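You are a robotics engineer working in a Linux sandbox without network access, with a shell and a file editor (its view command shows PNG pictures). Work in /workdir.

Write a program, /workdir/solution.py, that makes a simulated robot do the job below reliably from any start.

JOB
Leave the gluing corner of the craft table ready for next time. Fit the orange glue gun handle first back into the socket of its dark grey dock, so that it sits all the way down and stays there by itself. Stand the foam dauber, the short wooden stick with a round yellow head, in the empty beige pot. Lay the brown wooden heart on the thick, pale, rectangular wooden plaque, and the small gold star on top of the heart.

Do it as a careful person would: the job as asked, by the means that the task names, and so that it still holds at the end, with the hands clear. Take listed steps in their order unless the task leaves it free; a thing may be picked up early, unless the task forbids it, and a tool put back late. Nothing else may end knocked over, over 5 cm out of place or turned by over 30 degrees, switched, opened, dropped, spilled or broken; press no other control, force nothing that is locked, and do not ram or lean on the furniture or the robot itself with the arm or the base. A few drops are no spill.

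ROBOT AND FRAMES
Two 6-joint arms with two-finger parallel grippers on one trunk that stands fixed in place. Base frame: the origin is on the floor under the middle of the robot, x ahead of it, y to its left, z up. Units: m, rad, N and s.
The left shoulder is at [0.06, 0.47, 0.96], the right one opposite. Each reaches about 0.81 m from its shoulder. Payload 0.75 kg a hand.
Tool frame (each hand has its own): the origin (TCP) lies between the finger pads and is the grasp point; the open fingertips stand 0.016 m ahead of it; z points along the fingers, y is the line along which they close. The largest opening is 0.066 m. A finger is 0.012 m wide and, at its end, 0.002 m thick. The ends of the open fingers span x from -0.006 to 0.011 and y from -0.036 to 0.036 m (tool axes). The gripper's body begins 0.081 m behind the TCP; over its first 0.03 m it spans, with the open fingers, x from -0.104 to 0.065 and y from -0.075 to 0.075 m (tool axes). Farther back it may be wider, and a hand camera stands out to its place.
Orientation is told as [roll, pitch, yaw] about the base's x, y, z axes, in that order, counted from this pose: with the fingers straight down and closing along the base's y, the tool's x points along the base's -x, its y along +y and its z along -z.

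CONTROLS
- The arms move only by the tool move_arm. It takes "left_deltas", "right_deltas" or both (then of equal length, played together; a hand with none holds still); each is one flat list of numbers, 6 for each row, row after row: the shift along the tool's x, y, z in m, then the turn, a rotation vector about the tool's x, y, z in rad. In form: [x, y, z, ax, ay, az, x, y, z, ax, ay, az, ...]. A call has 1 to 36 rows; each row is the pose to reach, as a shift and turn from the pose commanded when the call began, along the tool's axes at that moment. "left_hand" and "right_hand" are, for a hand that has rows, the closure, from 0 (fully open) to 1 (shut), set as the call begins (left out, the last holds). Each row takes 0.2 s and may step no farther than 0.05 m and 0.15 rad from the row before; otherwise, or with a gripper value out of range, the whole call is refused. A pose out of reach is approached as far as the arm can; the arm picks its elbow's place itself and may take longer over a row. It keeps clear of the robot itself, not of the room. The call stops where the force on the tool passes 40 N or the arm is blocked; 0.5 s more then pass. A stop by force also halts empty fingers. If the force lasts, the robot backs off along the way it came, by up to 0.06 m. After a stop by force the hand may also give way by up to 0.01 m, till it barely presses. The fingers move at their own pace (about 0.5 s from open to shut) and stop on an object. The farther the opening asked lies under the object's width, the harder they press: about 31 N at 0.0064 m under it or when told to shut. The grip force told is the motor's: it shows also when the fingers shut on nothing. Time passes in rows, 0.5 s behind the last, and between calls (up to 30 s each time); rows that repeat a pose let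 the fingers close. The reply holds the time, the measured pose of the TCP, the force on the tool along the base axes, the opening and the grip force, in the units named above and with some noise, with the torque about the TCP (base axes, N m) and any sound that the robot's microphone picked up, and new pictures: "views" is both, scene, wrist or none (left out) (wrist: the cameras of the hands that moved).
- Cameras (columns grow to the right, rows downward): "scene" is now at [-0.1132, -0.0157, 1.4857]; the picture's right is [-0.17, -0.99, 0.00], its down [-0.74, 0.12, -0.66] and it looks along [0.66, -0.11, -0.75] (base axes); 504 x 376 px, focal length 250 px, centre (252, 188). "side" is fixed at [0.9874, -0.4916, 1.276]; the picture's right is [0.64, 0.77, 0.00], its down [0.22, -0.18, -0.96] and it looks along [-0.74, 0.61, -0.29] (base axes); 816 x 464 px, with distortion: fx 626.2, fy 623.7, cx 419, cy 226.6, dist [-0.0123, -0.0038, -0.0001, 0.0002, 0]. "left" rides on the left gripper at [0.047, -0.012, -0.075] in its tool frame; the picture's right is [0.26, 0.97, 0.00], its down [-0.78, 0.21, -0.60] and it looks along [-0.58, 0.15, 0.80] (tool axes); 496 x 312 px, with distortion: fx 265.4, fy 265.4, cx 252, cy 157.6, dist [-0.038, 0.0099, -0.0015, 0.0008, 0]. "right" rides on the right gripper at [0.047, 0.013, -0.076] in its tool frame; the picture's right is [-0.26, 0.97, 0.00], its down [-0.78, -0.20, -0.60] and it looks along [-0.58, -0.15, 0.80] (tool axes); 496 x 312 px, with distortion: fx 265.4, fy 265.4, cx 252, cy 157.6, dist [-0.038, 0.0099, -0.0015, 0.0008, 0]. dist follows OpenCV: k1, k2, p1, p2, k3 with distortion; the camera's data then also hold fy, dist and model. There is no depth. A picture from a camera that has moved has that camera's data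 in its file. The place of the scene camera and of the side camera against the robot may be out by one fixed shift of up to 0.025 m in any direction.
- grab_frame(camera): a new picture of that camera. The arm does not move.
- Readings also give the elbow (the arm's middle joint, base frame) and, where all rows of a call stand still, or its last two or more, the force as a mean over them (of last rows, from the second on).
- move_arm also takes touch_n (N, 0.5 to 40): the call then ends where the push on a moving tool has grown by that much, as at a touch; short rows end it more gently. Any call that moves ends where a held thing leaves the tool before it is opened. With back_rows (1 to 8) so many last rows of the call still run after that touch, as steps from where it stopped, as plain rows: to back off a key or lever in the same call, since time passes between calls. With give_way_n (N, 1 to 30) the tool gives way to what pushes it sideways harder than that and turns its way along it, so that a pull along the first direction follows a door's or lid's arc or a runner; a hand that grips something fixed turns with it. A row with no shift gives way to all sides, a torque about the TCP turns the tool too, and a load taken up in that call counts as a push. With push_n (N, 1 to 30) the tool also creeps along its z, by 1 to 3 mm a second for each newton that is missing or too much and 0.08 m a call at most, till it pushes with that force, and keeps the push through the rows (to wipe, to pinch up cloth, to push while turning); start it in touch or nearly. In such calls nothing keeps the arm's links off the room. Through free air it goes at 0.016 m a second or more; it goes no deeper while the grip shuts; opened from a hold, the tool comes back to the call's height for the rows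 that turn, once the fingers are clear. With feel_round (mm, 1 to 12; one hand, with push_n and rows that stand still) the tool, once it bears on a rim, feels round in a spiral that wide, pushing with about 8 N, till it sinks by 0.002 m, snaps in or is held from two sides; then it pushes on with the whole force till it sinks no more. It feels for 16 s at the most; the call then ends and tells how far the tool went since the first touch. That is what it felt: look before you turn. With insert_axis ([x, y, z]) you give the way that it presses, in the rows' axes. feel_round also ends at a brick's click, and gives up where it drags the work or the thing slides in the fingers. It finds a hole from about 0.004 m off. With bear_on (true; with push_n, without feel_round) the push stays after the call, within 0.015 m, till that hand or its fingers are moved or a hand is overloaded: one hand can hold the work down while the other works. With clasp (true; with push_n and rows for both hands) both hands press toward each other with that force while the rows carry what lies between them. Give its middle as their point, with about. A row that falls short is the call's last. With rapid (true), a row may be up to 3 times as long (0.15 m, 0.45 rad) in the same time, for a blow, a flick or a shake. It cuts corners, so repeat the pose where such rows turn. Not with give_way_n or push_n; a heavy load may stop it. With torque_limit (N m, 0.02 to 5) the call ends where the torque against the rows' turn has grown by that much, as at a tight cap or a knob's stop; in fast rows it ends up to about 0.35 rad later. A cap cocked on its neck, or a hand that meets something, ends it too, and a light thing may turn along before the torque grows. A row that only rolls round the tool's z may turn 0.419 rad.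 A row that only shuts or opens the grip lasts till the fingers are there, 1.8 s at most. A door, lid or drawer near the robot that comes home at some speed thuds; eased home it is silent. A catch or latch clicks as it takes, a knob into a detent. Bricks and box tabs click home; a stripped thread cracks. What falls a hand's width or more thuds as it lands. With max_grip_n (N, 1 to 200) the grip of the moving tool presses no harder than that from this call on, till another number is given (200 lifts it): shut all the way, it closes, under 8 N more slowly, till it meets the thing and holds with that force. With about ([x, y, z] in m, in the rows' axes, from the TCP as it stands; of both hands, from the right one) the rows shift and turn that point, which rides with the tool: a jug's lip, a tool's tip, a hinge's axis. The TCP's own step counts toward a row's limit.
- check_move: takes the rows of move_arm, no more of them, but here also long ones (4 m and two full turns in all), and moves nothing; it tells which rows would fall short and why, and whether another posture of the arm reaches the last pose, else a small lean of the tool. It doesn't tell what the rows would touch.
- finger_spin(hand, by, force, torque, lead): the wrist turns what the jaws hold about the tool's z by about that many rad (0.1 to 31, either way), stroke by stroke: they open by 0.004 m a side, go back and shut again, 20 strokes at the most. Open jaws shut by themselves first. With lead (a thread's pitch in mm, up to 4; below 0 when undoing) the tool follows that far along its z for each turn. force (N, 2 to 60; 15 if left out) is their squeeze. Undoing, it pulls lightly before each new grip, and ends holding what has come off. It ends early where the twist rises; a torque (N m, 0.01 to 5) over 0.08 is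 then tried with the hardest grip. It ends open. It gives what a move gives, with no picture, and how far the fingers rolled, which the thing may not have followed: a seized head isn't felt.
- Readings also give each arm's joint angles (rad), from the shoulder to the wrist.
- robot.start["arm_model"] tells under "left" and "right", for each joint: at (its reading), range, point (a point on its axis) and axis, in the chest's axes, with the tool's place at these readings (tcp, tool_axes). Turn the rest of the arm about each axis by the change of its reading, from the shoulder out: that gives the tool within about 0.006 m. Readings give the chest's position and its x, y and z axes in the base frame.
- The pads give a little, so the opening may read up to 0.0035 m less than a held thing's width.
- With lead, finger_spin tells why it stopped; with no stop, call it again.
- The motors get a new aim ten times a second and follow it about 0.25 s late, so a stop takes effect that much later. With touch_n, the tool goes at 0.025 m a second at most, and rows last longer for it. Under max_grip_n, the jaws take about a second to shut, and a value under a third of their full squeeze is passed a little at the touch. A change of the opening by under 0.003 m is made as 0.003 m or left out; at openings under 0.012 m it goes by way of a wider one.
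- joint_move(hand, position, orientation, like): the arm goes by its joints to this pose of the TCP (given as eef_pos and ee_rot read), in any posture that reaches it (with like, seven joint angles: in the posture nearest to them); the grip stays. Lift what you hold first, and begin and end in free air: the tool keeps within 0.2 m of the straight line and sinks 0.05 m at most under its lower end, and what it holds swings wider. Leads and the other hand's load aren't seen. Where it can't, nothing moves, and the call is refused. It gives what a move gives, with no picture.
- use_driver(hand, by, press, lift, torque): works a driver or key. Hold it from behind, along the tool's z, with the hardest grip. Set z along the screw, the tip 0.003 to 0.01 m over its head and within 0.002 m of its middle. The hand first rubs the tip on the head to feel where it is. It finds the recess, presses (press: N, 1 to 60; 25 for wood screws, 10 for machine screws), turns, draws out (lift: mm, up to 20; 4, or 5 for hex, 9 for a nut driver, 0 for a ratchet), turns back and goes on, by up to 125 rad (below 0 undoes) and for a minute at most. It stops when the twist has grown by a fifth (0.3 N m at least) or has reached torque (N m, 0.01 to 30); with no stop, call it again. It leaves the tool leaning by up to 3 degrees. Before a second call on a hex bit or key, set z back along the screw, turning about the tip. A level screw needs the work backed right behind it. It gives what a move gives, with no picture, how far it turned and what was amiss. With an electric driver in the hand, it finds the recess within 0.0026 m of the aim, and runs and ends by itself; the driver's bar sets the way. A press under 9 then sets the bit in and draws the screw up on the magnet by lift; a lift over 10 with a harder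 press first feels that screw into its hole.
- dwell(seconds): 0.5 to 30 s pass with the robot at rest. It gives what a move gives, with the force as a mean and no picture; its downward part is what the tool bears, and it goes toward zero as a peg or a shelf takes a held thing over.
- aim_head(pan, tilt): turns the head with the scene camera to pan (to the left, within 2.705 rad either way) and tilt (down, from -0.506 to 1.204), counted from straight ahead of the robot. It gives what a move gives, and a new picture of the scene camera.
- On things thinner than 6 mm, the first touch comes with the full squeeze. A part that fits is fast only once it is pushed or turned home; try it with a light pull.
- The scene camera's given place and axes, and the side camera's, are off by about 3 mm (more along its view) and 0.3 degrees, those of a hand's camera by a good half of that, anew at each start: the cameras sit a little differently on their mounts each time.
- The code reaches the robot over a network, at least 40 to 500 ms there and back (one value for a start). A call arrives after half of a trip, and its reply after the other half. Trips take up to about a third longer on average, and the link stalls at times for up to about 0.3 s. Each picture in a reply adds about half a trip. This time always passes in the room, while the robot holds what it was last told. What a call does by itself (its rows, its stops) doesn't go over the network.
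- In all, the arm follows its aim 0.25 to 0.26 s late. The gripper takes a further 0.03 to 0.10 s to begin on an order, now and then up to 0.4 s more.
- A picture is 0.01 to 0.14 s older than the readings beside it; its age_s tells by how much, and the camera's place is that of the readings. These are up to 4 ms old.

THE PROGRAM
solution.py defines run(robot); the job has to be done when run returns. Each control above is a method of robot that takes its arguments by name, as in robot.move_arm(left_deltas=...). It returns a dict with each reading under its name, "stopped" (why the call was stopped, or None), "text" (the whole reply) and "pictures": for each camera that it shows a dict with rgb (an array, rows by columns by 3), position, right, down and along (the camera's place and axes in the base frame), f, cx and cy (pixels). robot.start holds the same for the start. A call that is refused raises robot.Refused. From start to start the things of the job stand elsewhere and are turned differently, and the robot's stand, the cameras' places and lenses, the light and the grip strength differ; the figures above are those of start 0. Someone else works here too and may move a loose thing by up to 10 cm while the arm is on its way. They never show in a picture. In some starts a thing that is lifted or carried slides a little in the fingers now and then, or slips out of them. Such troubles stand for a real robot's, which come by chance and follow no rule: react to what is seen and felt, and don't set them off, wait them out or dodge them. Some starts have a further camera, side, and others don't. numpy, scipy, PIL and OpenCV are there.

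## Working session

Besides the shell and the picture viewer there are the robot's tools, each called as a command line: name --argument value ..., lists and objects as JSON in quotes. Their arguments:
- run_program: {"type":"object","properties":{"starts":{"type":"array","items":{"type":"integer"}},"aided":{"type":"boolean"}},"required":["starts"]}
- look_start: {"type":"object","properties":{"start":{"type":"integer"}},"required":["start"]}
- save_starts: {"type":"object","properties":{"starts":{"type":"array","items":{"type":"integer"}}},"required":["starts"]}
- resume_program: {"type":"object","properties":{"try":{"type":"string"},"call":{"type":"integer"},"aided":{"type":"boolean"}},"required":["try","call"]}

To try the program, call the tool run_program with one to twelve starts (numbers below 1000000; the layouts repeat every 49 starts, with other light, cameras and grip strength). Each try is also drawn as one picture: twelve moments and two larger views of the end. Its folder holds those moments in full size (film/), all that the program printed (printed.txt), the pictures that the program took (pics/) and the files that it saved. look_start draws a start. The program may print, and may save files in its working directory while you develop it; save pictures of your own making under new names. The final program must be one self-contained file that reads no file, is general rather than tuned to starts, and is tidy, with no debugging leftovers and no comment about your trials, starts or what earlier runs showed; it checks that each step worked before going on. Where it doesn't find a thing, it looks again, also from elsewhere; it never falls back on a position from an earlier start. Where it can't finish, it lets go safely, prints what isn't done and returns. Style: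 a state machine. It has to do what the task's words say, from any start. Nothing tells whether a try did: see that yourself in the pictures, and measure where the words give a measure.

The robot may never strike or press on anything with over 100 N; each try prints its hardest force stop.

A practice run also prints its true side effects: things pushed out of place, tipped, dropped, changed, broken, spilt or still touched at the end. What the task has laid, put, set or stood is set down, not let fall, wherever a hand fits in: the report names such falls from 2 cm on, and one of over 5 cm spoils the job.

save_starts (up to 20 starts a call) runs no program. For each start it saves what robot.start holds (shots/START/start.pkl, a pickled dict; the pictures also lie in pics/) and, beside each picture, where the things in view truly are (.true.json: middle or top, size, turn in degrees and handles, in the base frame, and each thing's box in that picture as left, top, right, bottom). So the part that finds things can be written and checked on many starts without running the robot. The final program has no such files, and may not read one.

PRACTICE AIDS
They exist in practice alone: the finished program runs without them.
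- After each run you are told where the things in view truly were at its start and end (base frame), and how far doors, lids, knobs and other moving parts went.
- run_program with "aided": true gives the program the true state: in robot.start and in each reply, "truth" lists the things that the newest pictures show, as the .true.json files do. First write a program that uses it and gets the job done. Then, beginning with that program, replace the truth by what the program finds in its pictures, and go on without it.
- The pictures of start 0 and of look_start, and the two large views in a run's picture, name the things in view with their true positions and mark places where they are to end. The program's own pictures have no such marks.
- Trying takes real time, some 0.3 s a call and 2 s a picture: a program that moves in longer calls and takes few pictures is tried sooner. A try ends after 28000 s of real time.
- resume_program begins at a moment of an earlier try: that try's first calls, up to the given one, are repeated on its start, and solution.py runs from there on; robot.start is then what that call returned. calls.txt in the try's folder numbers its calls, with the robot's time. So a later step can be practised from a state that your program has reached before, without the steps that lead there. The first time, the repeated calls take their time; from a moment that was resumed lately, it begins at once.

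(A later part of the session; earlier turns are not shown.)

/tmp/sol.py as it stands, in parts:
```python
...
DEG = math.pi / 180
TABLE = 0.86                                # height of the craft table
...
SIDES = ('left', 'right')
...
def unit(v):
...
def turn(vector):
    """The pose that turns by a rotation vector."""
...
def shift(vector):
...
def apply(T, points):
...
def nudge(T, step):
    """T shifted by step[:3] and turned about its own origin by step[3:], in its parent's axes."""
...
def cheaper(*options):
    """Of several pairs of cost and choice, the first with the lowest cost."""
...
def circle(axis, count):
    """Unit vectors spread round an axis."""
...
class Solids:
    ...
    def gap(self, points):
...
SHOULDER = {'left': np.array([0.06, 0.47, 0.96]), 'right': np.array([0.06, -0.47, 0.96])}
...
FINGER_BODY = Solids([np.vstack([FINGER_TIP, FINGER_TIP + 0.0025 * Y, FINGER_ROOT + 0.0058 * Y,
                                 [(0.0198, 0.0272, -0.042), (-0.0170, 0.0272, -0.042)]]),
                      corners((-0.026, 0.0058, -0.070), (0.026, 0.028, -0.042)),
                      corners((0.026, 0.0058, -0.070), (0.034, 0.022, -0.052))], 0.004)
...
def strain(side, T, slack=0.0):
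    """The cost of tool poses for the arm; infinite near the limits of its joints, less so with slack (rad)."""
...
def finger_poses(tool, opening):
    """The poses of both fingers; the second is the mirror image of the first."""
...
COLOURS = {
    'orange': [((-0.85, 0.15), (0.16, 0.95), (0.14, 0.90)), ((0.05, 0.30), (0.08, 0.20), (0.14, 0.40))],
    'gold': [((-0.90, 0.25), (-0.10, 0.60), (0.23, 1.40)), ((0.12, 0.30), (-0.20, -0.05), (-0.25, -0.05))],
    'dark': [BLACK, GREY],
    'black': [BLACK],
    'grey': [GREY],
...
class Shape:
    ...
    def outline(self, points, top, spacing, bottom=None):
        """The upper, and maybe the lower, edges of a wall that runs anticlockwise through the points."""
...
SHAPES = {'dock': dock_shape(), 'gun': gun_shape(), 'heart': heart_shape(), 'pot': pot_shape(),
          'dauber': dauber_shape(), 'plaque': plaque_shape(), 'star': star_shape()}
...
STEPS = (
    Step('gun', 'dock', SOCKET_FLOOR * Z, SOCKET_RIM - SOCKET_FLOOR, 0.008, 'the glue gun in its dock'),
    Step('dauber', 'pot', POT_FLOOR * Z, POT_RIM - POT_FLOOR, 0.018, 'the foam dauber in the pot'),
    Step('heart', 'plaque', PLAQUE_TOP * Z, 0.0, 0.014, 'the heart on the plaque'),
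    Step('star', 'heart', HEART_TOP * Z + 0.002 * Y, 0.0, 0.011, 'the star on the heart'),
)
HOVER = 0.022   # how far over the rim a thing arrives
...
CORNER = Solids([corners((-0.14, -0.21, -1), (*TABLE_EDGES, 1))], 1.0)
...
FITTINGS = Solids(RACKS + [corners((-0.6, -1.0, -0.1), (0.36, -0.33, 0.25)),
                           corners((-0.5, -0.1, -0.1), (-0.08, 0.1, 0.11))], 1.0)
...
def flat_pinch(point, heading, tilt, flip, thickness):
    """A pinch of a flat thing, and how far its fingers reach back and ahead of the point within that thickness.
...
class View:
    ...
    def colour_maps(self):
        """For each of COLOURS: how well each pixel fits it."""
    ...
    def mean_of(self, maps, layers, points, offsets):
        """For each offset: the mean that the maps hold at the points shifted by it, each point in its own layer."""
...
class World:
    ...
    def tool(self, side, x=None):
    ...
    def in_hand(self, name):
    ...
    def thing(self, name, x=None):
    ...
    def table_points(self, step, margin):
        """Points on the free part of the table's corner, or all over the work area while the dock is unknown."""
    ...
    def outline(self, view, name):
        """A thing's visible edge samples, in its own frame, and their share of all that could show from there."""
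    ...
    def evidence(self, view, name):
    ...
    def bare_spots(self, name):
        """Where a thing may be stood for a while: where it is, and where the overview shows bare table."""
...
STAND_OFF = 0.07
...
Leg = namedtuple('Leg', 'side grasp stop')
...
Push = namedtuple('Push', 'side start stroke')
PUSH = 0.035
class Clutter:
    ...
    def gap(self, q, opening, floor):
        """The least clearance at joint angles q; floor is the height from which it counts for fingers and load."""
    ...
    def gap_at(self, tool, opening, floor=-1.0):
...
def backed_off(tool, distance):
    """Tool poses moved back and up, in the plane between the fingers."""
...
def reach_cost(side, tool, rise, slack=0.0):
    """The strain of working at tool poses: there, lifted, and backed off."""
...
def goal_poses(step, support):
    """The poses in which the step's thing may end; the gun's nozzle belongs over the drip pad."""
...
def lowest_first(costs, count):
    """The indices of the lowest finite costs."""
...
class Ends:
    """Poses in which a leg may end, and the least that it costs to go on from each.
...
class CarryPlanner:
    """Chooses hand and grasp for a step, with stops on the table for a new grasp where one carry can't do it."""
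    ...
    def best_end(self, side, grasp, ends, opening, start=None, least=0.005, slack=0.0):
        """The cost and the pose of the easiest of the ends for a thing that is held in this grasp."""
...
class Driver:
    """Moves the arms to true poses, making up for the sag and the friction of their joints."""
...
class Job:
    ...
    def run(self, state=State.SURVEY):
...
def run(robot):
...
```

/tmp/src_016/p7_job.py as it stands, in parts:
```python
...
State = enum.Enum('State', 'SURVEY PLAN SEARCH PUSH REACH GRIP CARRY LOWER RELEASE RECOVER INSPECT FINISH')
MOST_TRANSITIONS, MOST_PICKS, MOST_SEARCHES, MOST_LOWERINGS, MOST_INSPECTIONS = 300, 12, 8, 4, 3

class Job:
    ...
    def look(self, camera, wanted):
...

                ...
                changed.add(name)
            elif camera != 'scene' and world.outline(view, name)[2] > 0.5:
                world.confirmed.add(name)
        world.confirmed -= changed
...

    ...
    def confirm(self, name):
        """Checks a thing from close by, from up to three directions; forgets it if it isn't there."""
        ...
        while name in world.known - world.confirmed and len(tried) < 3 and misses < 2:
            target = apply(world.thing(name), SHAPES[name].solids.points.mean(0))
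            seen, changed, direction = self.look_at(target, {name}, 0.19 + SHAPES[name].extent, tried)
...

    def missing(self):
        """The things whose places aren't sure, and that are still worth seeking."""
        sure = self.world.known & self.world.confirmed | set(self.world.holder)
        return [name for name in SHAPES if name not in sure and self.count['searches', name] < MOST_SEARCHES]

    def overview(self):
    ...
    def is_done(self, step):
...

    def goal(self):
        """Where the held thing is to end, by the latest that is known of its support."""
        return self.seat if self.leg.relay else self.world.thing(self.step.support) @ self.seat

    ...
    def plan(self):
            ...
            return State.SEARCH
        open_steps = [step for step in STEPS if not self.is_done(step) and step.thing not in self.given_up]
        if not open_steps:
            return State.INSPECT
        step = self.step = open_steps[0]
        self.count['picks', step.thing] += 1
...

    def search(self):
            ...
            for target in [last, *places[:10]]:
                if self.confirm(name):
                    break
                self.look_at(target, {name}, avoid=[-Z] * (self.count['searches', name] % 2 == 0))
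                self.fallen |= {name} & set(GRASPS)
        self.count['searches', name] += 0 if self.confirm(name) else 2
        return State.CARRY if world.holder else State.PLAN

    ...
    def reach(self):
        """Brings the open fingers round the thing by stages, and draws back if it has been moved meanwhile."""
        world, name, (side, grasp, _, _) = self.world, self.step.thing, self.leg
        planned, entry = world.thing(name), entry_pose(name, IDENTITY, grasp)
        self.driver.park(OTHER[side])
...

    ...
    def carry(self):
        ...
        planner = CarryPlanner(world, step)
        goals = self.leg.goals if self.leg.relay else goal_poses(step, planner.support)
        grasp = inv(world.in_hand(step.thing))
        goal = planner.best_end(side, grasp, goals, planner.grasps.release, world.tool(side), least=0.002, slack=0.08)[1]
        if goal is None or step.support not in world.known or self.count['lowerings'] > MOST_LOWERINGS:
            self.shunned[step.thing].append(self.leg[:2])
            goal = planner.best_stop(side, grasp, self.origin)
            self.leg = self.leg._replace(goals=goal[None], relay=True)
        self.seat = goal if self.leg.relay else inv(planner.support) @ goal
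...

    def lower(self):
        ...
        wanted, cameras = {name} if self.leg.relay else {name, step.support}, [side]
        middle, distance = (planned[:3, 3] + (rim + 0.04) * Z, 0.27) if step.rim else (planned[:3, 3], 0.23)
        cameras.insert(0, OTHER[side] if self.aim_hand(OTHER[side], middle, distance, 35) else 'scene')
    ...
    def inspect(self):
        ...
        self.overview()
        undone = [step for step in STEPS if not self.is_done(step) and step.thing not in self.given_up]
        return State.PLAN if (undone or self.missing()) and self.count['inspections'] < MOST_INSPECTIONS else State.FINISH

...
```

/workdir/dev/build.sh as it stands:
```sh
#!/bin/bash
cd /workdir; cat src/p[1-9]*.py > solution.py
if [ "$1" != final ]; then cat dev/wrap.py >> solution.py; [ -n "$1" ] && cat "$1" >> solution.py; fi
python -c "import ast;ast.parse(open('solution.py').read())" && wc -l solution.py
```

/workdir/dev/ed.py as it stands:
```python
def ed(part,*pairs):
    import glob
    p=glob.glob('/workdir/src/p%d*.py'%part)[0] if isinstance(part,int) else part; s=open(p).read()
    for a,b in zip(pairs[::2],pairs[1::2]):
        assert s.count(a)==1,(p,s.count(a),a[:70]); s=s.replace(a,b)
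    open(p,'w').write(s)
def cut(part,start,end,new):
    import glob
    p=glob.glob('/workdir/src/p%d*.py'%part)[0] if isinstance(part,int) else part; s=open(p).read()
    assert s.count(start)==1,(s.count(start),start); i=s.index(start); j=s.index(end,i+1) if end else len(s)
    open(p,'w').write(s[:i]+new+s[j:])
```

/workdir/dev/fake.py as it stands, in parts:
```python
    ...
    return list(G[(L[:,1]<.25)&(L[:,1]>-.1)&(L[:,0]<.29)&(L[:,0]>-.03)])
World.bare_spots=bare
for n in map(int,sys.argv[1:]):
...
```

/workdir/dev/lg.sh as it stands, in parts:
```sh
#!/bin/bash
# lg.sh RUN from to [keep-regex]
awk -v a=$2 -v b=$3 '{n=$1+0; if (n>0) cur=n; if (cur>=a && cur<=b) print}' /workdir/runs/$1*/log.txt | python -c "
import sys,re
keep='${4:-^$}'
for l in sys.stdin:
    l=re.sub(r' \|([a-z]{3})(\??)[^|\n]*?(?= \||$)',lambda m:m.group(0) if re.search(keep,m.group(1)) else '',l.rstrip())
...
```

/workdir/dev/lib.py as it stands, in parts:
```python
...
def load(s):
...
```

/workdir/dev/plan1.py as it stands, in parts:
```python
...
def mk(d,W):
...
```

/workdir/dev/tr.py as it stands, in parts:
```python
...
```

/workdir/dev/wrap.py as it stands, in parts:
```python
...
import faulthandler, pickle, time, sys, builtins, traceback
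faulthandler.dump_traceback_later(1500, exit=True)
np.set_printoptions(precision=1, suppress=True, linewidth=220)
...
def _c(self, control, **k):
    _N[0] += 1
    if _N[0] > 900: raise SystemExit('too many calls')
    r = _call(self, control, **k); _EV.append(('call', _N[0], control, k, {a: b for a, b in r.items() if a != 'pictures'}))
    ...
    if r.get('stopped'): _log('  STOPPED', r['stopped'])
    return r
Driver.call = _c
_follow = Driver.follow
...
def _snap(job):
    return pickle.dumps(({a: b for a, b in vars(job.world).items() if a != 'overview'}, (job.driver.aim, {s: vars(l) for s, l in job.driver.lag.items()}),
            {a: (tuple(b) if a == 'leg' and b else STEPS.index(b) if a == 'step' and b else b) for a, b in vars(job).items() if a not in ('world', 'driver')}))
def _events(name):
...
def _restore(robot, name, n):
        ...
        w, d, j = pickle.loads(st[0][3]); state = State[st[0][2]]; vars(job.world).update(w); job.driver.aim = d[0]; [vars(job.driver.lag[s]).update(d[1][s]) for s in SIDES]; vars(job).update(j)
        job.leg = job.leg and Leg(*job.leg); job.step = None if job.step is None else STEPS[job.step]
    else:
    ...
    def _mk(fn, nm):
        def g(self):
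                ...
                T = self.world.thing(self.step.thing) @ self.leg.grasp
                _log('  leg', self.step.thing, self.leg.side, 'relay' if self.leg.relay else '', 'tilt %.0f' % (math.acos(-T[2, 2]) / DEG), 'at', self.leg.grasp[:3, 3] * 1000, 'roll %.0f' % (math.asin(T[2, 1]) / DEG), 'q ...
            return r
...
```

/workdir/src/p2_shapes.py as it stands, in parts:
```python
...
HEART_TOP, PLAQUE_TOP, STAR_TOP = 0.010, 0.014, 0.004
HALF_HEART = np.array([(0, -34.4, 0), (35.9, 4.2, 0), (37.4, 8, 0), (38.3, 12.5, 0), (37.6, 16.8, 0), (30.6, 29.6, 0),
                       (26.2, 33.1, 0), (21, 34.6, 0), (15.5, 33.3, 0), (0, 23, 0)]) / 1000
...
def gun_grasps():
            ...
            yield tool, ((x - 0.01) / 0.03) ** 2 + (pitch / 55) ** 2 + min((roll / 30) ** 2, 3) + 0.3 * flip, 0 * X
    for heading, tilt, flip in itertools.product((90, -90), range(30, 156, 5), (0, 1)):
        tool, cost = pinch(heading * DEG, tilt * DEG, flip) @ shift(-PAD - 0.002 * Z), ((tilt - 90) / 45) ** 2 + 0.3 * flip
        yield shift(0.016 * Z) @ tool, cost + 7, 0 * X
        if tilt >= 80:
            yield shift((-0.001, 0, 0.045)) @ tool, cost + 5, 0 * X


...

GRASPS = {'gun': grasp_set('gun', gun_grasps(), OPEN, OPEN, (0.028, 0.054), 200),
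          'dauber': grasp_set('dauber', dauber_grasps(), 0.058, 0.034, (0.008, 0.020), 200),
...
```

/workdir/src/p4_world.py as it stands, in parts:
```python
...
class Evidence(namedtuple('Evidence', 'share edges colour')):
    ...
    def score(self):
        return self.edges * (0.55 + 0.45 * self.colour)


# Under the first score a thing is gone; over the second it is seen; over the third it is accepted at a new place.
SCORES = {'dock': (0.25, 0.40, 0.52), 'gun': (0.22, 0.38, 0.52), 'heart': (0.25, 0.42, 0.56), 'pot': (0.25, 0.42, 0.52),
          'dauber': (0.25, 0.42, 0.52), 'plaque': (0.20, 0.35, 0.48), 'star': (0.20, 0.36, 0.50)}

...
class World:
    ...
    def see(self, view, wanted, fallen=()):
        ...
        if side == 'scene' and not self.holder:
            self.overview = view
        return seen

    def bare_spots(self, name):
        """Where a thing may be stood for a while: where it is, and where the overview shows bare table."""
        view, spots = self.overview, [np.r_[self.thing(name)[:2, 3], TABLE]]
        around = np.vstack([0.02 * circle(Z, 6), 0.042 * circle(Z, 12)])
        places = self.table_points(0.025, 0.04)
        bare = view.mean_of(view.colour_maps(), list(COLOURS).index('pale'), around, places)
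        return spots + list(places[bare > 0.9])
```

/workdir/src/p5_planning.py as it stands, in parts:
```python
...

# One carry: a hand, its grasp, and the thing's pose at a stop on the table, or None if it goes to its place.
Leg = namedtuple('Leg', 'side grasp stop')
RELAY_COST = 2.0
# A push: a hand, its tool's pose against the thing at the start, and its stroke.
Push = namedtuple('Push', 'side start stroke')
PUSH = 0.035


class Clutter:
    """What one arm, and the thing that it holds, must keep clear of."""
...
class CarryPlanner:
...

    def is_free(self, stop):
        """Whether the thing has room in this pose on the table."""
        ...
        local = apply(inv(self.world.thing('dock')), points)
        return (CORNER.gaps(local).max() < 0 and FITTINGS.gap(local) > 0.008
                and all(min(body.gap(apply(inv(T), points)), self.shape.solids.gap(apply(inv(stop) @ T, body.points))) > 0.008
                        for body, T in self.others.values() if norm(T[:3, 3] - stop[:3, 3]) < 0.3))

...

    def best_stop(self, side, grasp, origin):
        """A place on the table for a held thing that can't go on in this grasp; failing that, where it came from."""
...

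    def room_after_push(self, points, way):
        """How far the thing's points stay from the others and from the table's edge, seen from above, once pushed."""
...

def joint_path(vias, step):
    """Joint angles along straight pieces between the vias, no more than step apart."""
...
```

View /tmp/v.png

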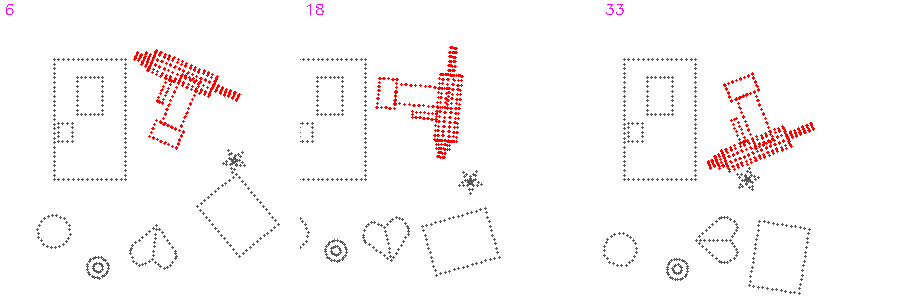

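```bash
cd /workdir/dev; cat > /tmp/e.py <<'E'
from ed import *
cut(5,"    def room_after_push","def joint_path",'''    def push_cost(self, way):
        """The cost of where a push this way leaves the thing: crowded, near the table's edge, or far from both arms."""
        others = cKDTree(np.vstack([apply(T, body.points)[:, :2] for body, T in self.others.values()]))
        rooms = []
        for distance in (0, PUSH / 2, PUSH):
            points = apply(self.now, self.shape.solids.points) + distance * way
            local = apply(inv(self.world.thing('dock')), points * (1, 1, 0) + TABLE * Z)
            rooms.append(min(others.query(points[:, :2])[0].min(), FITTINGS.gap(local), 0.01 - CORNER.gaps(local).max()))
        if min(rooms[1:]) < min(rooms[0], 0.004) - 0.002:
            return np.inf
        far = min(norm(points.mean(0) - shoulder) for shoulder in SHOULDER.values()) - 0.58
        return 200 * max(0.03 - rooms[2], 0) + 200 * max(far, 0)

    def push_start(self, tool, way):
        """The pose from which the shut fingers, coming this way toward the tool pose, are about to meet the thing."""
        for distance in np.arange(self.shape.height + self.shape.extent + 0.03, 0, -0.005):
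            fingers = finger_poses(inv(self.now) @ shift(-distance * way) @ tool, 0.0)
            if min(FINGER_BODY.gap(apply(inv(T), self.shape.solids.points)) for T in fingers) < 0:
                on_trigger = self.name == 'gun' and min(FINGER_BODY.gap(apply(inv(T), TRIGGER)) for T in fingers) < 0.012
                return None if on_trigger else shift(-(distance + RUN_UP) * way) @ tool
        return None

    def plan_push(self):
        """A push with the shut fingers that takes the thing off what it leans on, or into the open, or None."""
        points, best = apply(self.now, self.shape.solids.points), (np.inf, None)
        middle = np.r_[points[:, :2].mean(0), points[:, 2].min() + (0.001 if self.shape.is_flat else 0.008)]
        tools = np.array([flat_pinch(middle, heading * DEG, tilt * DEG, 0, 0.003)[0]
                          for heading in range(0, 360, 15) for tilt in range(0, 61, 12)])
        clutter = {side: Clutter(self.world, side, {self.name}, other_parked=True) for side in SIDES}
        for way in circle(Z, 24):
            stroke, result = (RUN_UP + PUSH) * way, self.push_cost(way)
            for side in SIDES:
                costs = (result + reach_cost(side, shift(-0.04 * way) @ tools, HOVER) + strain(side, tools)
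                         + 2 * (1 + tools[:, 2, 2]))
                for k, in lowest_first(costs, 6):
                    start = self.push_start(tools[k], way) if costs[k] < best[0] else None
                    if start is not None and np.isfinite(reach_cost(side, start, HOVER)):
                        cost = costs[k] + self.push_crowding(clutter[side], start, stroke)
                        best = cheaper(best, (cost, Push(side, inv(self.now) @ start, stroke)))
        return best[1]

    def push_crowding(self, clutter, start, stroke):
        """The cost of having little room round the shut fingers on their way down and along; infinite if they touch."""
        points = apply(self.now, self.shape.solids.points)
        way_down = [backed_off(start, distance) for distance in (STAND_OFF, 0.04, 0.02, 0)]
        gaps = [clutter.gap_at(pose, 0.0) for pose in (*way_down, shift(stroke) @ start)]
        own = min(FINGER_BODY.gap(apply(inv(T), points)) for pose in way_down for T in finger_poses(pose, 0.0))
        return 100 * max(0.012 - min(gaps), 0) if min(gaps) > 0 and gaps[0] > 0.015 and own > 0.004 else np.inf


''')
ed(5,"PUSH = 0.035\n","RUN_UP, PUSH = 0.02, 0.035\n")
ed(2,"HALF_HEART = ","TRIGGER = np.linspace((0.0315, 0, 0.060), (0.0315, 0, 0.095), 8)\nHALF_HEART = ")
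ed(7,"return self.seat if self.leg.relay else self.world","return self.seat if self.leg.relay else self.world",
"(side, grasp, _, _) = self.world, self.step.thing, self.leg\n        planned","(side, grasp, _) = self.world, self.step.thing, self.leg\n        planned",
"(side, grasp, _, _) = self.world, self.step.thing, self.leg\n        grasps","(side, grasp, _) = self.world, self.step.thing, self.leg\n        grasps",
"target = apply(world.thing(name), SHAPES[name].solids.points.mean(0))","target = apply(world.thing(name), SHAPES[name].middle)",
"""            elif camera != 'scene' and world.outline(view, name)[2] > 0.5:
                world.confirmed.add(name)""","""            elif camera != 'scene' and world.evidence(view, name).is_plain(name):
                world.confirmed.add(name)""",
"self.count['searches', name] < MOST_SEARCHES]","self.count['searches', name] < (MOST_SEARCHES if name in needed else 1)]",
"        sure = self.world.known & self.world.confirmed | set(self.world.holder)\n","""        sure = self.world.known & self.world.confirmed | set(self.world.holder)
        needed = {'dock', *(name for step in self.open_steps()[:1] for name in (step.thing, step.support))}
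""",
"        open_steps = [step for step in STEPS if not self.is_done(step) and step.thing not in self.given_up]\n        if not open_steps:\n            return State.INSPECT\n        step = self.step = open_steps[0]","        if not self.open_steps():\n            return State.INSPECT\n        step = self.step = self.open_steps()[0]",
"        undone = [step for step in STEPS if not self.is_done(step) and step.thing not in self.given_up]\n        return State.PLAN if (undone or self.missing()) and self.count['inspections'] < MOST_INSPECTIONS else State.FINISH",
"        again = (self.open_steps() or self.missing()) and self.count['inspections'] < MOST_INSPECTIONS\n        return State.PLAN if again else State.FINISH",
"    def goal(self):","""    def open_steps(self):
        return [step for step in STEPS if not self.is_done(step) and step.thing not in self.given_up]

    def goal(self):""",
"= 300, 12, 8, 4, 3","= 300, 14, 4, 4, 3",
"        self.count['searches', name] += 0 if self.confirm(name) else 2\n","""        if self.confirm(name):
            self.count['searches', name] = 0
""",
"""        goals = self.leg.goals if self.leg.relay else goal_poses(step, planner.support)
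        grasp = inv(world.in_hand(step.thing))
        goal = planner.best_end(side, grasp, goals, planner.grasps.release, world.tool(side), least=0.002, slack=0.08)[1]
""","""        grasp = inv(world.in_hand(step.thing))
        goal = planner.end_of(self.leg, grasp)
""",
"self.leg._replace(goals=goal[None], relay=True)","self.leg._replace(stop=goal)",
"middle, distance = (planned[:3, 3] + (rim + 0.04) * Z, 0.27) if step.rim else (planned[:3, 3], 0.23)",
"middle, distance = apply(planned, min(SHAPES[name].height, 0.08) / 2 * Z) + rim * Z, 0.27 if step.rim else 0.23",
)
cut(5,"# One carry: a hand","# A push:",'''RELAY_COST = 2.0
''')
ed(5,"class Clutter:",'''class Leg(namedtuple('Leg', 'side grasp stop')):
    """One carry: a hand, its grasp, and the thing's pose at a stop on the table, or None if it goes to its place."""

    @property
    def relay(self):
        return self.stop is not None


class Clutter:''',
"    def best_stop(self",'''    def end_of(self, leg, grasp):
        """The pose in which the held thing can end its leg, given the grasp that it now has; or None."""
        poses = goal_poses(self.step, self.support)
        if leg.relay:
            poses = [nudge(leg.stop, np.r_[0, 0, 0, 0, 0, yaw * DEG]) for yaw in (0, -5, 5)]
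            poses = np.array([pose for pose in poses if self.is_free(pose, 0.004)]).reshape(-1, 4, 4)
        return self.best_end(leg.side, grasp, Ends(poses), self.grasps.release, self.world.tool(leg.side), 0.002, 0.08)[1]

    def best_stop(self''',
"def is_free(self, stop):","def is_free(self, stop, room=0.008):","CORNER.gaps(local).max() < 0 and FITTINGS.gap(local) > 0.008","CORNER.gaps(local).max() < 0.008 - room and FITTINGS.gap(local) > room",
"body.points))) > 0.008\n","body.points))) > room\n")
ed(4,"        return self.edges * (0.55 + 0.45 * self.colour)\n",'''        return self.edges * (0.55 + 0.45 * self.colour)

    def is_plain(self, name):
        """Whether it is beyond doubt; the grain of the wood can mimic the star's short edges."""
        return self.share > 0.5 and self.edges > (0.55 if name == 'star' else 0.45)
''')
cut(4,"    def bare_spots",None,'''    def bare_spots(self, name):
        """Where a thing may be put for a while: where it is, and where the overview shows nothing unknown."""
        view, around = self.overview, np.vstack([0.02 * circle(Z, 6), 0.04 * circle(Z, 12)])
        places = self.table_points(0.025, 0.04)
        bare = view.mean_of(view.colour_maps(), list(COLOURS).index('pale'), around, places)
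        return [np.r_[self.thing(name)[:2, 3], TABLE], *places[bare > 0.6]]
''')
ed(4,"""            self.overview = view
""","""            self.overview = view
""")
ed('/workdir/dev/wrap.py',"'relay' if self.leg.relay else ''","'relay to %s z-axis %s' % (self.leg.stop[:3, 3] * 1000, self.leg.stop[:3, 2]) if self.leg.relay else ''",
"""            return r
        return g""","""            if nm == 'PLAN' and r is State.PUSH: _log('  push', self.shove.side, (self.world.thing(self.step.thing) @ self.shove.start)[:3, 2:].T * 1000, self.shove.stroke * 1000)
            return r
        return g""","(tuple(b) if a == 'leg' and b","(tuple(b) if a in ('leg', 'shove') and b","job.leg = job.leg and Leg(*job.leg);","job.leg = job.leg and Leg(*job.leg); job.shove = job.shove and Push(*job.shove);",
"faulthandler.dump_traceback_later(1500, exit=True)","faulthandler.dump_traceback_later(2000, exit=True)",
"    if _N[0] > 900: raise SystemExit('too many calls')","    if _N[0] > 900 or time.time() - _T0 > 1700: raise SystemExit('too many calls')")
E
PYTHONPATH=.:$PYTHONPATH python /tmp/e.py; grep -n "searches" ../src/p7_job.py; cat x_flat.py; cat > /tmp/d.py <<'E'
from plan1 import *
for s,W in pickle.load(open('/tmp/bad_0_lie.pkl','rb')):
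    d,_=load(s); W=dict(W)
    for i in range(4):
        P=CarryPlanner(mk(d,W),STEPS[0]); t=time.time(); leg=P.plan() if i else None
        if leg: print('  leg',leg.side); break
        t=time.time(); p=P.plan_push(); print(s,p and (p.side,p.stroke,(P.now@p.start)[:3,2:].T.round(2).tolist()),'%.0fs'%(time.time()-t))
        if not p: break
        W['gun']=shift(PUSH*unit(p.stroke))@W['gun']
E
PYTHONPATH=.:$PYTHONPATH python /tmp/d.py
```

```text
88:        return [name for name in SHAPES if name not in sure and self.count['searches', name] < (MOST_SEARCHES if name in needed else 1)]
163:            self.count['searches', name] += 1
169:                self.look_at(target, {name}, avoid=[-Z] * (self.count['searches', name] % 2 == 0))
172:            self.count['searches', name] = 0
def ONLY(job):
    job.given_up |= {'gun', 'dauber'}; job.run()
6 None 0s
18 ('left', array([0.033, 0.044, 0.   ]), [[0.53, -0.53, -0.67], [0.55, -0.06, 0.89]]) 1s
18 ('left', array([0.044, 0.033, 0.   ]), [[0.64, -0.37, -0.67], [0.55, -0.01, 0.89]]) 0s
18 None 0s
33 ('right', array([ 0.044, -0.033,  0.   ]), [[0.72, 0.19, -0.67], [0.47, 0.05, 0.89]]) 0s
  leg left
```

```bash
cd /workdir/dev; cat > /tmp/e.py <<'E'
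from ed import *
ed(2,"        yield shift(0.016 * Z) @ tool, cost + 7, 0 * X\n","""        for skew in (0, -10, 10, -20, 20):
            yield shift(0.016 * Z) @ turn(skew * DEG * Y) @ tool, cost + 7 + abs(skew) / 8, 0 * X
""","range(30, 156, 5), (0, 1)","range(36, 145, 6), (0, 1)","(0.028, 0.054), 200","(0.028, 0.061), 200")
ed(5,"        far = min(norm(points.mean(0) - shoulder) for shoulder in SHOULDER.values()) - 0.58\n        return 200 * max(0.03 - rooms[2], 0) + 200 * max(far, 0)",
"""        before, after = (min(norm(points.mean(0) - back - shoulder) for shoulder in SHOULDER.values()) for back in (PUSH * way, 0))
        return 200 * (max(0.03 - rooms[2], 0) + max(after - 0.58, 0)) if after < max(before, 0.64) else np.inf""")
E
PYTHONPATH=.:$PYTHONPATH python /tmp/e.py; (F=1 timeout 560 python plan4.py 0 lie 3 2 > /tmp/a.txt 2>&1 &) ; timeout 560 python plan4.py 0 lie 3 2; cat /tmp/a.txt
cat > x_drop.py <<'E'

# drops the thing once: DROPS[start key] = (thing, nth grip, rows sent after that grip)
def _key(job): return int(abs(job._start['left_eef_pos'][0]) * 1e4)
_send0 = Driver.send; _D = {'grips': 0, 'rows': 0, 'done': False, 'was': False}
def _send(self, side, aims, **o):
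    name, nth, rows = DROP[0]
    held = self.world.holder.get(name) == side
    if held and not _D['was']: _D['grips'] += 1; _D['rows'] = 0
    _D['was'] = name in self.world.holder
    if held and not _D['done'] and _D['grips'] == nth:
        if _D['rows'] + len(aims) > rows and len(aims) > 1:
            k = max(rows - _D['rows'], 1); _D['done'] = True; _log('  DROP')
            _send0(self, side, aims[:k])
            try: _send0(self, side, list(aims[k:k + 3]) or [aims[-1]], **{side + '_hand': 0.0})
            finally: _send0(self, side, [self.aim[side]] * 3, **{side + '_hand': 1.0})
            _log('  truth', *truth({'gun': 'glue gun', 'dauber': 'foam', 'heart': 'heart', 'star': 'star'}[name]))
            return _send0(self, side, [self.aim[side]])
        _D['rows'] += len(aims)
    return _send0(self, side, aims, **o)
Driver.send = _send; DROP = []
def ONLY(job):
    import os
    n = int(os.path.basename(os.getcwd()).split('start')[-1]) if 'start' in os.getcwd() else None
    if n is None:
        import glob
        p = np.array(_EV[0][2]['left_eef_pos']); n = min(PLAN, key=lambda s: norm(np.array(pickle.load(open('/workdir/shots/%d/start.pkl' % s, 'rb'))['left_eef_pos']) - p))
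    DROP.append(PLAN[n]); _log('drop plan', n, PLAN[n])
    job.given_up |= {s.thing for s in STEPS} - {PLAN[n][0]} - ({'star'} if PLAN[n][0] == 'heart' else set())
    if PLAN[n][0] == 'star': job.given_up.discard('heart')
    job.run()
E
cat > /tmp/p.py <<'E'
PLAN = {14: ('gun', 1, 9), 15: ('gun', 1, 16), 16: ('gun', 2, 18), 3: ('gun', 1, 18), 18: ('dauber', 1, 16), 19: ('dauber', 1, 24)}
E
cat x_drop.py /tmp/p.py > /tmp/x.py; cd ..; dev/build.sh; timeout 300 python dev/fake.py 2 3;  dev/build.sh /tmp/x.py
```

```text
6 x [] [ 0.636 -0.052] axis [ 0.9 -0.4] 11s
18 p [] [0.608 0.023] axis [-0.1 -1. ] 8s
33 p [] [ 0.553 -0.008] axis [-0.9 -0.4] 8s
{'rL': 14, 'r': 4, 'rR': 2, 'x': 1, 'rLL': 1, 'p': 2, 'lrL': 1, 'lL': 1, 'rrL': 2} time [ 2.   8.4 17. ] edge [0.04 0.14 0.14]
7 p [] [ 0.537 -0.09 ] axis [-0.5 -0.9] 10s
16 x [] [ 0.636 -0.051] axis [ 0.9 -0.4] 9s
22 x [] [ 0.567 -0.073] axis [-1.  -0.1] 9s
{'rL': 16, 'p': 1, 'rlL': 1, 'rrL': 3, 'l': 1, 'rR': 2, 'x': 2} time [ 2.1  9.4 10.9] edge [0.065 0.103 0.14 ]
2180 solution.py
2211 solution.pytoo many calls
```

```bash
cd /workdir; sed -i 's/^World.bare_spots=bare/World.bare_spots=bare\nWorld.evidence=lambda s,v,n: Evidence(s.outline(v,n)[2],.9,.9)/' dev/fake.py; dev/build.sh; timeout 300 python dev/fake.py 2 3;  dev/build.sh /tmp/x.py
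```

```text
2180 solution.py
The gluing corner is ready.
2 calls 165 pics 66 robot 281s cpu 15s
The gluing corner is ready.
3 calls 135 pics 53 robot 232s cpu 13s
2211 solution.py
```

run_program --starts '[14,15,16,18]' --aided true

```text
start 14: the program ran to its end; ended at 396 s after 131 calls; force stops 0; side effects: none; picture: runs/017_start14/film.png
truly, at the start (base frame, m): glue gun middle [0.57, -0.053, 0.928], turned -180.0 degrees; glue dock top [0.62, 0.1, 0.876], turned -90.0 degrees; foam dauber middle [0.44, 0.179, 0.91], turned 142.0 degrees; stir stick pot middle [0.337, 0.159, 0.9], turned -159.0 degrees; wooden heart middle [0.386, 0.012, 0.865], turned -78.0 degrees; pine plaque middle [0.344, -0.113, 0.867], turned 10.0 degrees; star charm middle [0.633, -0.16, 0.862], turned 68.0 degrees; gold foil seal middle [0.36, 0.27, 0.874], turned -180.0 degrees; gold foil seal middle [0.42, 0.27, 0.874], turned -180.0 degrees; foil seal rack middle [0.42, 0.27, 0.867], turned -180.0 degrees; gold foil seal middle [0.48, 0.27, 0.874], turned -180.0 degrees; glue gun dock power switch middle [0.56, 0.141, 0.879], slid to 0.0 (shut 0.0, open 0.012); seal embosser lever middle [0.39, 0.515, 0.993], turned to -0.0 degrees (shut 0.0, open 55.0); glue gun trigger middle [0.57, -0.027, 0.938], turned to -0.0 degrees (shut 0.0, open 15.0); glue gun dock middle [0.58, 0.1, 0.881], turned -90.0 degrees; seal embosser middle [0.39, 0.47, 0.888], turned 0.0 degrees
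truly, at the end (base frame, m): glue gun middle [0.616, 0.101, 0.944], turned -91.0 degrees; glue dock top [0.62, 0.1, 0.876], turned -90.0 degrees; foam dauber middle [0.44, 0.179, 0.91], turned 142.0 degrees; stir stick pot middle [0.337, 0.159, 0.9], turned -159.0 degrees; wooden heart middle [0.299, 0.042, 0.865], turned -129.0 degrees; pine plaque middle [0.344, -0.113, 0.867], turned 10.0 degrees; star charm middle [0.633, -0.16, 0.862], turned 68.0 degrees; seal embosser lever middle [0.39, 0.515, 0.993], turned to -0.0 degrees (shut 0.0, open 55.0); seal embosser middle [0.39, 0.47, 0.888], turned 0.0 degrees; gold foil seal middle [0.36, 0.27, 0.874], turned -180.0 degrees; gold foil seal middle [0.42, 0.27, 0.874], turned -180.0 degrees; foil seal rack middle [0.42, 0.27, 0.867], turned -180.0 degrees; gold foil seal middle [0.48, 0.27, 0.874], turned -180.0 degrees
truly, parts that move: glue gun dock power switch slides from 0 (shut) to 12 (open) mm: 0 at the start, 0 to 0 on the way, 0 at the end; seal embosser lever turns from 0 (shut) to 55 (open) degrees: -0 at the start, -0 to -0 on the way, -0 at the end; glue gun trigger turns from 0 (shut) to 15 (open) degrees: -0 at the start, -0 to -0 on the way, -0 at the end; roller embosser crank turns from 0 (shut) to 360 (open) degrees: 0 at the start, 0 to 0 on the way, 0 at the end
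GRIP: the gun has slipped out
GRIP: the right arm was stopped: stopped in row 11 (right hand): the held thing left the tool; the commanded pose is now the measured one
LOWER: the left arm would be overstretched
Not done: the foam dauber in the pot; the heart on the plaque; the star on the heart.
calls 131 real 553s

start 15: the program ran to its end; ended at 467 s after 156 calls; force stops 0; side effects: none; picture: runs/017_start15/film.png
truly, at the start (base frame, m): glue gun middle [0.57, -0.053, 0.928], turned -180.0 degrees; glue dock top [0.62, 0.1, 0.876], turned -90.0 degrees; foam dauber middle [0.318, 0.138, 0.91], turned 5.0 degrees; stir stick pot middle [0.383, 0.148, 0.9], turned 1.0 degrees; wooden heart middle [0.346, 0.053, 0.865], turned -20.0 degrees; pine plaque middle [0.405, -0.125, 0.867], turned -51.0 degrees; star charm middle [0.515, -0.052, 0.862], turned -51.0 degrees; gold foil seal middle [0.36, 0.27, 0.874], turned -180.0 degrees; gold foil seal middle [0.42, 0.27, 0.874], turned -180.0 degrees; foil seal rack middle [0.42, 0.27, 0.867], turned -180.0 degrees; gold foil seal middle [0.48, 0.27, 0.874], turned -180.0 degrees; glue gun dock power switch middle [0.56, 0.141, 0.879], slid to 0.0 (shut 0.0, open 0.012); glue gun trigger middle [0.57, -0.027, 0.938], turned to -0.0 degrees (shut 0.0, open 15.0); glue gun dock middle [0.58, 0.1, 0.881], turned -90.0 degrees; seal embosser lever middle [0.39, 0.515, 0.993], turned to -0.0 degrees (shut 0.0, open 55.0)
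truly, at the end (base frame, m): glue gun middle [0.615, 0.099, 0.944], turned -92.0 degrees; glue dock top [0.62, 0.1, 0.876], turned -90.0 degrees; foam dauber middle [0.318, 0.138, 0.91], turned 5.0 degrees; stir stick pot middle [0.383, 0.148, 0.9], turned 1.0 degrees; wooden heart middle [0.346, 0.053, 0.865], turned -20.0 degrees; pine plaque middle [0.405, -0.125, 0.867], turned -51.0 degrees; star charm middle [0.511, -0.047, 0.862], turned -56.0 degrees; seal embosser lever middle [0.39, 0.515, 0.993], turned to -0.0 degrees (shut 0.0, open 55.0); seal embosser middle [0.39, 0.47, 0.888], turned 0.0 degrees; gold foil seal middle [0.36, 0.27, 0.874], turned -180.0 degrees; gold foil seal middle [0.42, 0.27, 0.874], turned -180.0 degrees; foil seal rack middle [0.42, 0.27, 0.867], turned -180.0 degrees; gold foil seal middle [0.48, 0.27, 0.874], turned -180.0 degrees
truly, parts that move: glue gun dock power switch slides from 0 (shut) to 12 (open) mm: 0 at the start, 0 to 0 on the way, 0 at the end; glue gun trigger turns from 0 (shut) to 15 (open) degrees: -0 at the start, -0 to -0 on the way, -0 at the end; seal embosser lever turns from 0 (shut) to 55 (open) degrees: -0 at the start, -0 to -0 on the way, -0 at the end; roller embosser crank turns from 0 (shut) to 360 (open) degrees: 0 at the start, 0 to 0 on the way, 0 at the end
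CARRY: the gun has slipped out
LOWER: the gun has caught on the rim
LOWER: the gun has caught on the rim
LOWER: the gun has caught on the rim
Not done: the foam dauber in the pot; the heart on the plaque; the star on the heart.
calls 156 real 621s

start 16: the program ran to its end; ended at 447 s after 149 calls; force stops 0; side effects: foil seal on the floor; foil seal was pushed out of place; foil seal was pushed out of place; picture: runs/017_start16/film.png
truly, at the start (base frame, m): glue gun middle [0.57, -0.053, 0.928], turned -180.0 degrees; glue dock top [0.62, 0.1, 0.876], turned -90.0 degrees; foam dauber middle [0.471, 0.0, 0.91], turned -114.0 degrees; stir stick pot middle [0.367, 0.129, 0.9], turned -130.0 degrees; wooden heart middle [0.374, 0.023, 0.865], turned -177.0 degrees; pine plaque middle [0.416, -0.154, 0.867], turned 99.0 degrees; star charm middle [0.489, -0.096, 0.862], turned -24.0 degrees; gold foil seal middle [0.36, 0.27, 0.874], turned -180.0 degrees; gold foil seal middle [0.42, 0.27, 0.874], turned -180.0 degrees; foil seal rack middle [0.42, 0.27, 0.867], turned -180.0 degrees; gold foil seal middle [0.48, 0.27, 0.874], turned -180.0 degrees; glue gun trigger middle [0.57, -0.027, 0.938], turned to -0.0 degrees (shut 0.0, open 15.0); glue gun dock power switch middle [0.56, 0.141, 0.879], slid to 0.0 (shut 0.0, open 0.012); glue gun dock middle [0.58, 0.1, 0.881], turned -90.0 degrees
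truly, at the end (base frame, m): glue gun middle [0.617, 0.1, 0.944], turned -89.0 degrees; glue dock top [0.621, 0.099, 0.876], turned -90.0 degrees; foam dauber middle [0.471, 0.0, 0.91], turned -114.0 degrees; stir stick pot middle [0.361, 0.118, 0.9], turned -114.0 degrees; wooden heart middle [0.374, 0.023, 0.865], turned -177.0 degrees; pine plaque middle [0.416, -0.154, 0.867], turned 99.0 degrees; star charm middle [0.489, -0.096, 0.862], turned -24.0 degrees; seal embosser lever middle [0.39, 0.515, 0.993], turned to -0.0 degrees (shut 0.0, open 55.0); seal embosser middle [0.39, 0.47, 0.888], turned 0.0 degrees; foil seal rack middle [0.423, 0.32, 0.867], turned 162.0 degrees; gold foil seal middle [0.457, 0.344, 0.868], turned 131.0 degrees; gold foil seal middle [0.479, 0.293, 0.874], turned 166.0 degrees
truly, parts that move: glue gun trigger turns from 0 (shut) to 15 (open) degrees: -0 at the start, -0 to -0 on the way, -0 at the end; glue gun dock power switch slides from 0 (shut) to 12 (open) mm: 0 at the start, 0 to 0 on the way, 0 at the end; seal embosser lever turns from 0 (shut) to 55 (open) degrees: -0 at the start, -0 to -0 on the way, -0 at the end; roller embosser crank turns from 0 (shut) to 360 (open) degrees: 0 at the start, 0 to 0 on the way, 0 at the end
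CARRY: the gun has slipped out
Not done: the foam dauber in the pot; the heart on the plaque; the star on the heart.
calls 149 real 668s

start 18: the program ran to its end; ended at 547 s after 212 calls; force stops 0; side effects: none; picture: runs/017_start18/film.png
truly, at the start (base frame, m): glue gun middle [0.57, 0.046, 0.928], turned 180.0 degrees; glue dock top [0.62, 0.2, 0.876], turned -90.0 degrees; foam dauber middle [0.362, 0.19, 0.91], turned 51.0 degrees; stir stick pot middle [0.391, 0.264, 0.9], turned -13.0 degrees; wooden heart middle [0.379, 0.104, 0.865], turned -79.0 degrees; pine plaque middle [0.377, -0.018, 0.867], turned -74.0 degrees; star charm middle [0.476, -0.034, 0.862], turned 93.0 degrees; gold foil seal middle [0.36, 0.37, 0.874], turned 180.0 degrees; gold foil seal middle [0.42, 0.37, 0.874], turned 180.0 degrees; foil seal rack middle [0.42, 0.37, 0.867], turned 180.0 degrees; gold foil seal middle [0.48, 0.37, 0.874], turned 180.0 degrees; glue gun dock power switch middle [0.56, 0.241, 0.879], slid to 0.0 (shut 0.0, open 0.012); seal embosser lever middle [0.39, 0.615, 0.993], turned to -0.0 degrees (shut 0.0, open 55.0); glue gun trigger middle [0.57, 0.072, 0.938], turned to -0.0 degrees (shut 0.0, open 15.0); glue gun dock middle [0.58, 0.2, 0.881], turned -90.0 degrees; seal embosser middle [0.39, 0.57, 0.888], turned 0.0 degrees
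truly, at the end (base frame, m): glue gun middle [0.57, 0.046, 0.928], turned 180.0 degrees; glue dock top [0.62, 0.2, 0.876], turned -90.0 degrees; foam dauber middle [0.391, 0.264, 0.914], turned -145.0 degrees; stir stick pot middle [0.391, 0.264, 0.9], turned -13.0 degrees; wooden heart middle [0.379, 0.104, 0.865], turned -79.0 degrees; pine plaque middle [0.377, -0.018, 0.867], turned -74.0 degrees; star charm middle [0.476, -0.034, 0.862], turned 93.0 degrees; seal embosser lever middle [0.39, 0.615, 0.993], turned to -0.0 degrees (shut 0.0, open 55.0); gold foil seal middle [0.36, 0.37, 0.874], turned 180.0 degrees; seal embosser middle [0.39, 0.57, 0.888], turned 0.0 degrees; gold foil seal middle [0.42, 0.37, 0.874], turned 180.0 degrees; foil seal rack middle [0.42, 0.37, 0.867], turned 180.0 degrees; gold foil seal middle [0.48, 0.37, 0.874], turned 180.0 degrees
truly, parts that move: glue gun dock power switch slides from 0 (shut) to 12 (open) mm: 0 at the start, 0 to 0 on the way, 0 at the end; seal embosser lever turns from 0 (shut) to 55 (open) degrees: -0 at the start, -0 to -0 on the way, -0 at the end; glue gun trigger turns from 0 (shut) to 15 (open) degrees: -0 at the start, -0 to -0 on the way, -0 at the end; roller embosser crank turns from 0 (shut) to 360 (open) degrees: 0 at the start, 0 to 0 on the way, 0 at the end
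CARRY: the dauber has slipped out
GRIP: the right arm was stopped: stopped in row 12 (right hand): the held thing left the tool; the commanded pose is now the measured one
Not done: the glue gun in its dock; the heart on the plaque; the star on the heart.
calls 212 real 756s
```

```bash
cd /workdir; f(){ dev/lg.sh $1 $2 $3 "$4" | grep -vE "^ ?[0-9]+ (t[0-9]+ [lr] to|SEE)" | cut -c1-200; }; f 017_start14 0 200; cd dev; python tr.py 017_start14 heart 0 200 | head; python tr.py 017_start14 "glue gun" 0 200 | wc -l
```

```text
drop plan 14 ('gun', 1, 9)
SURVEY (0s)
PLAN (57s)
SEARCH (57s)
PLAN (64s)
 leg gun right relay to [440. -55. 860.] z-axis [0. 0. 1.] tilt 46 at [ 1. 1.4 121.8] roll -24 q [0.56, 0.64, 1.08, 0.55, 0.79, -1.42]
REACH (66s) gun
GRIP (88s) gun
 21 fingers right -> 37.0 force 33.5 ([0.576, -0.051, 0.929], -179.0, 4)
 DROP
 truth ([0.568, -0.055, 0.929], -177.0, 2)
PRINT GRIP: the gun has slipped out
RECOVER (99s) gun
 26 fingers right -> 65.9 force 0.1 ([0.566, -0.056, 0.928], -177.0, 0)
PLAN (104s) gun
SEARCH (104s) gun
PLAN (150s) gun
 leg gun right relay to [440. -55. 860.] z-axis [0. 0. 1.] tilt 46 at [ 1. 1.4 121.8] roll -24 q [0.55, 0.63, 1.09, 0.6, 0.82, -1.51]
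REACH (154s) gun
GRIP (177s) gun
 40 fingers right -> 37.6 force 32.1 ([0.567, -0.054, 0.929], -176.0, 1)
 STOPPED stopped in row 11 (right hand): the held thing left the tool; the commanded pose is now the measured one
PRINT GRIP: the right arm was stopped: stopped in row 11 (right hand): the held thing left the tool; the commanded pose is now the measured one
RECOVER (184s) gun
 42 fingers right -> 65.7 force 0.0 ([0.552, -0.062, 0.93], -178.0, 10)
PLAN (191s) gun
SEARCH (191s) gun
PLAN (234s) gun
 leg gun left tilt 31 at [ 48.4 -3.2 119.3] roll 10 q [-0.82, 0.72, 1.17, -0.4, 0.83, 1.14]
REACH (238s) gun
GRIP (271s) gun
 59 fingers left -> 36.7 force 33.0 ([0.482, -0.064, 0.878], 172.0, 89)
CARRY (278s) gun
LOWER (292s) gun
PRINT LOWER: the left arm would be overstretched
RECOVER (341s) gun
CARRY (347s) gun
LOWER (367s) gun
RELEASE (409s) gun
 90 fingers left -> 65.7 force 0.1 ([0.565, -0.025, 0.928], -122.0, 0)
PLAN (423s) gun
 leg gun left tilt 61 at [ 33.2 -0.3 117. ] roll -12 q [-0.92, 0.68, 1.17, 1.02, 0.54, 2.15]
REACH (423s) gun
GRIP (462s) gun
 106 fingers left -> 36.5 force 32.9 ([0.566, -0.025, 0.928], -121.0, 0)
CARRY (470s) gun
LOWER (477s) gun
RELEASE (524s) gun
 123 fingers left -> 65.5 force 0.2 ([0.616, 0.101, 0.944], -91.0, 0)
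PLAN (538s) gun
INSPECT (538s) gun
FINISH (553s) gun
PRINT Not done: the foam dauber in the pot; the heart on the plaque; the star on the heart.
END dock [614.2 98.4 859.6] yaw -180 tilt 0.1
END gun [616.9 99. 876.8] yaw -180 tilt 0.2
END heart [293.2 39.9 860. ] yaw -129 tilt 0.0
END pot [331.2 156. 860.2] yaw 7 tilt 0.2
END dauber [433.8 176.7 860.1] yaw -2 tilt 0.0
END plaque [ 338.1 -115.7 859.4] yaw 10 tilt 0.0
END star [ 627.3 -163.5 859.9] yaw 68 tilt 0.1
1 ([0.386, 0.012, 0.865], -78.0, 0)
43 ([0.299, 0.042, 0.865], -129.0, 0)
0Traceback (most recent call last):
  File "/workdir/dev/tr.py", line 6, in <module>
    t=[(t['centre'],t.get('yaw'),t.get('tilt')) for t in e[4].get('truth',[]) if t['name']=={'dauber':'foam dauber','gun':'glue gun','heart':'wooden heart','star':'star charm','pot':'stir stick pot','plaque':'pine plaque'}[sys.argv[2]]]
                                                                                            ~~~~~~~~~~~~~~~~~~~~~~~~~~~~~~~~~~~~~~~~~~~~~~~~~~~~~~~~~~~~~~~~~~~~~~~~~~~~~~~~~~~~~~~~~~~~~~~~~~~~~~~~~~~~~~~~~~~~~~~~~~~~~~~~~~^^^^^^^^^^^^^
KeyError: 'glue gun'
```

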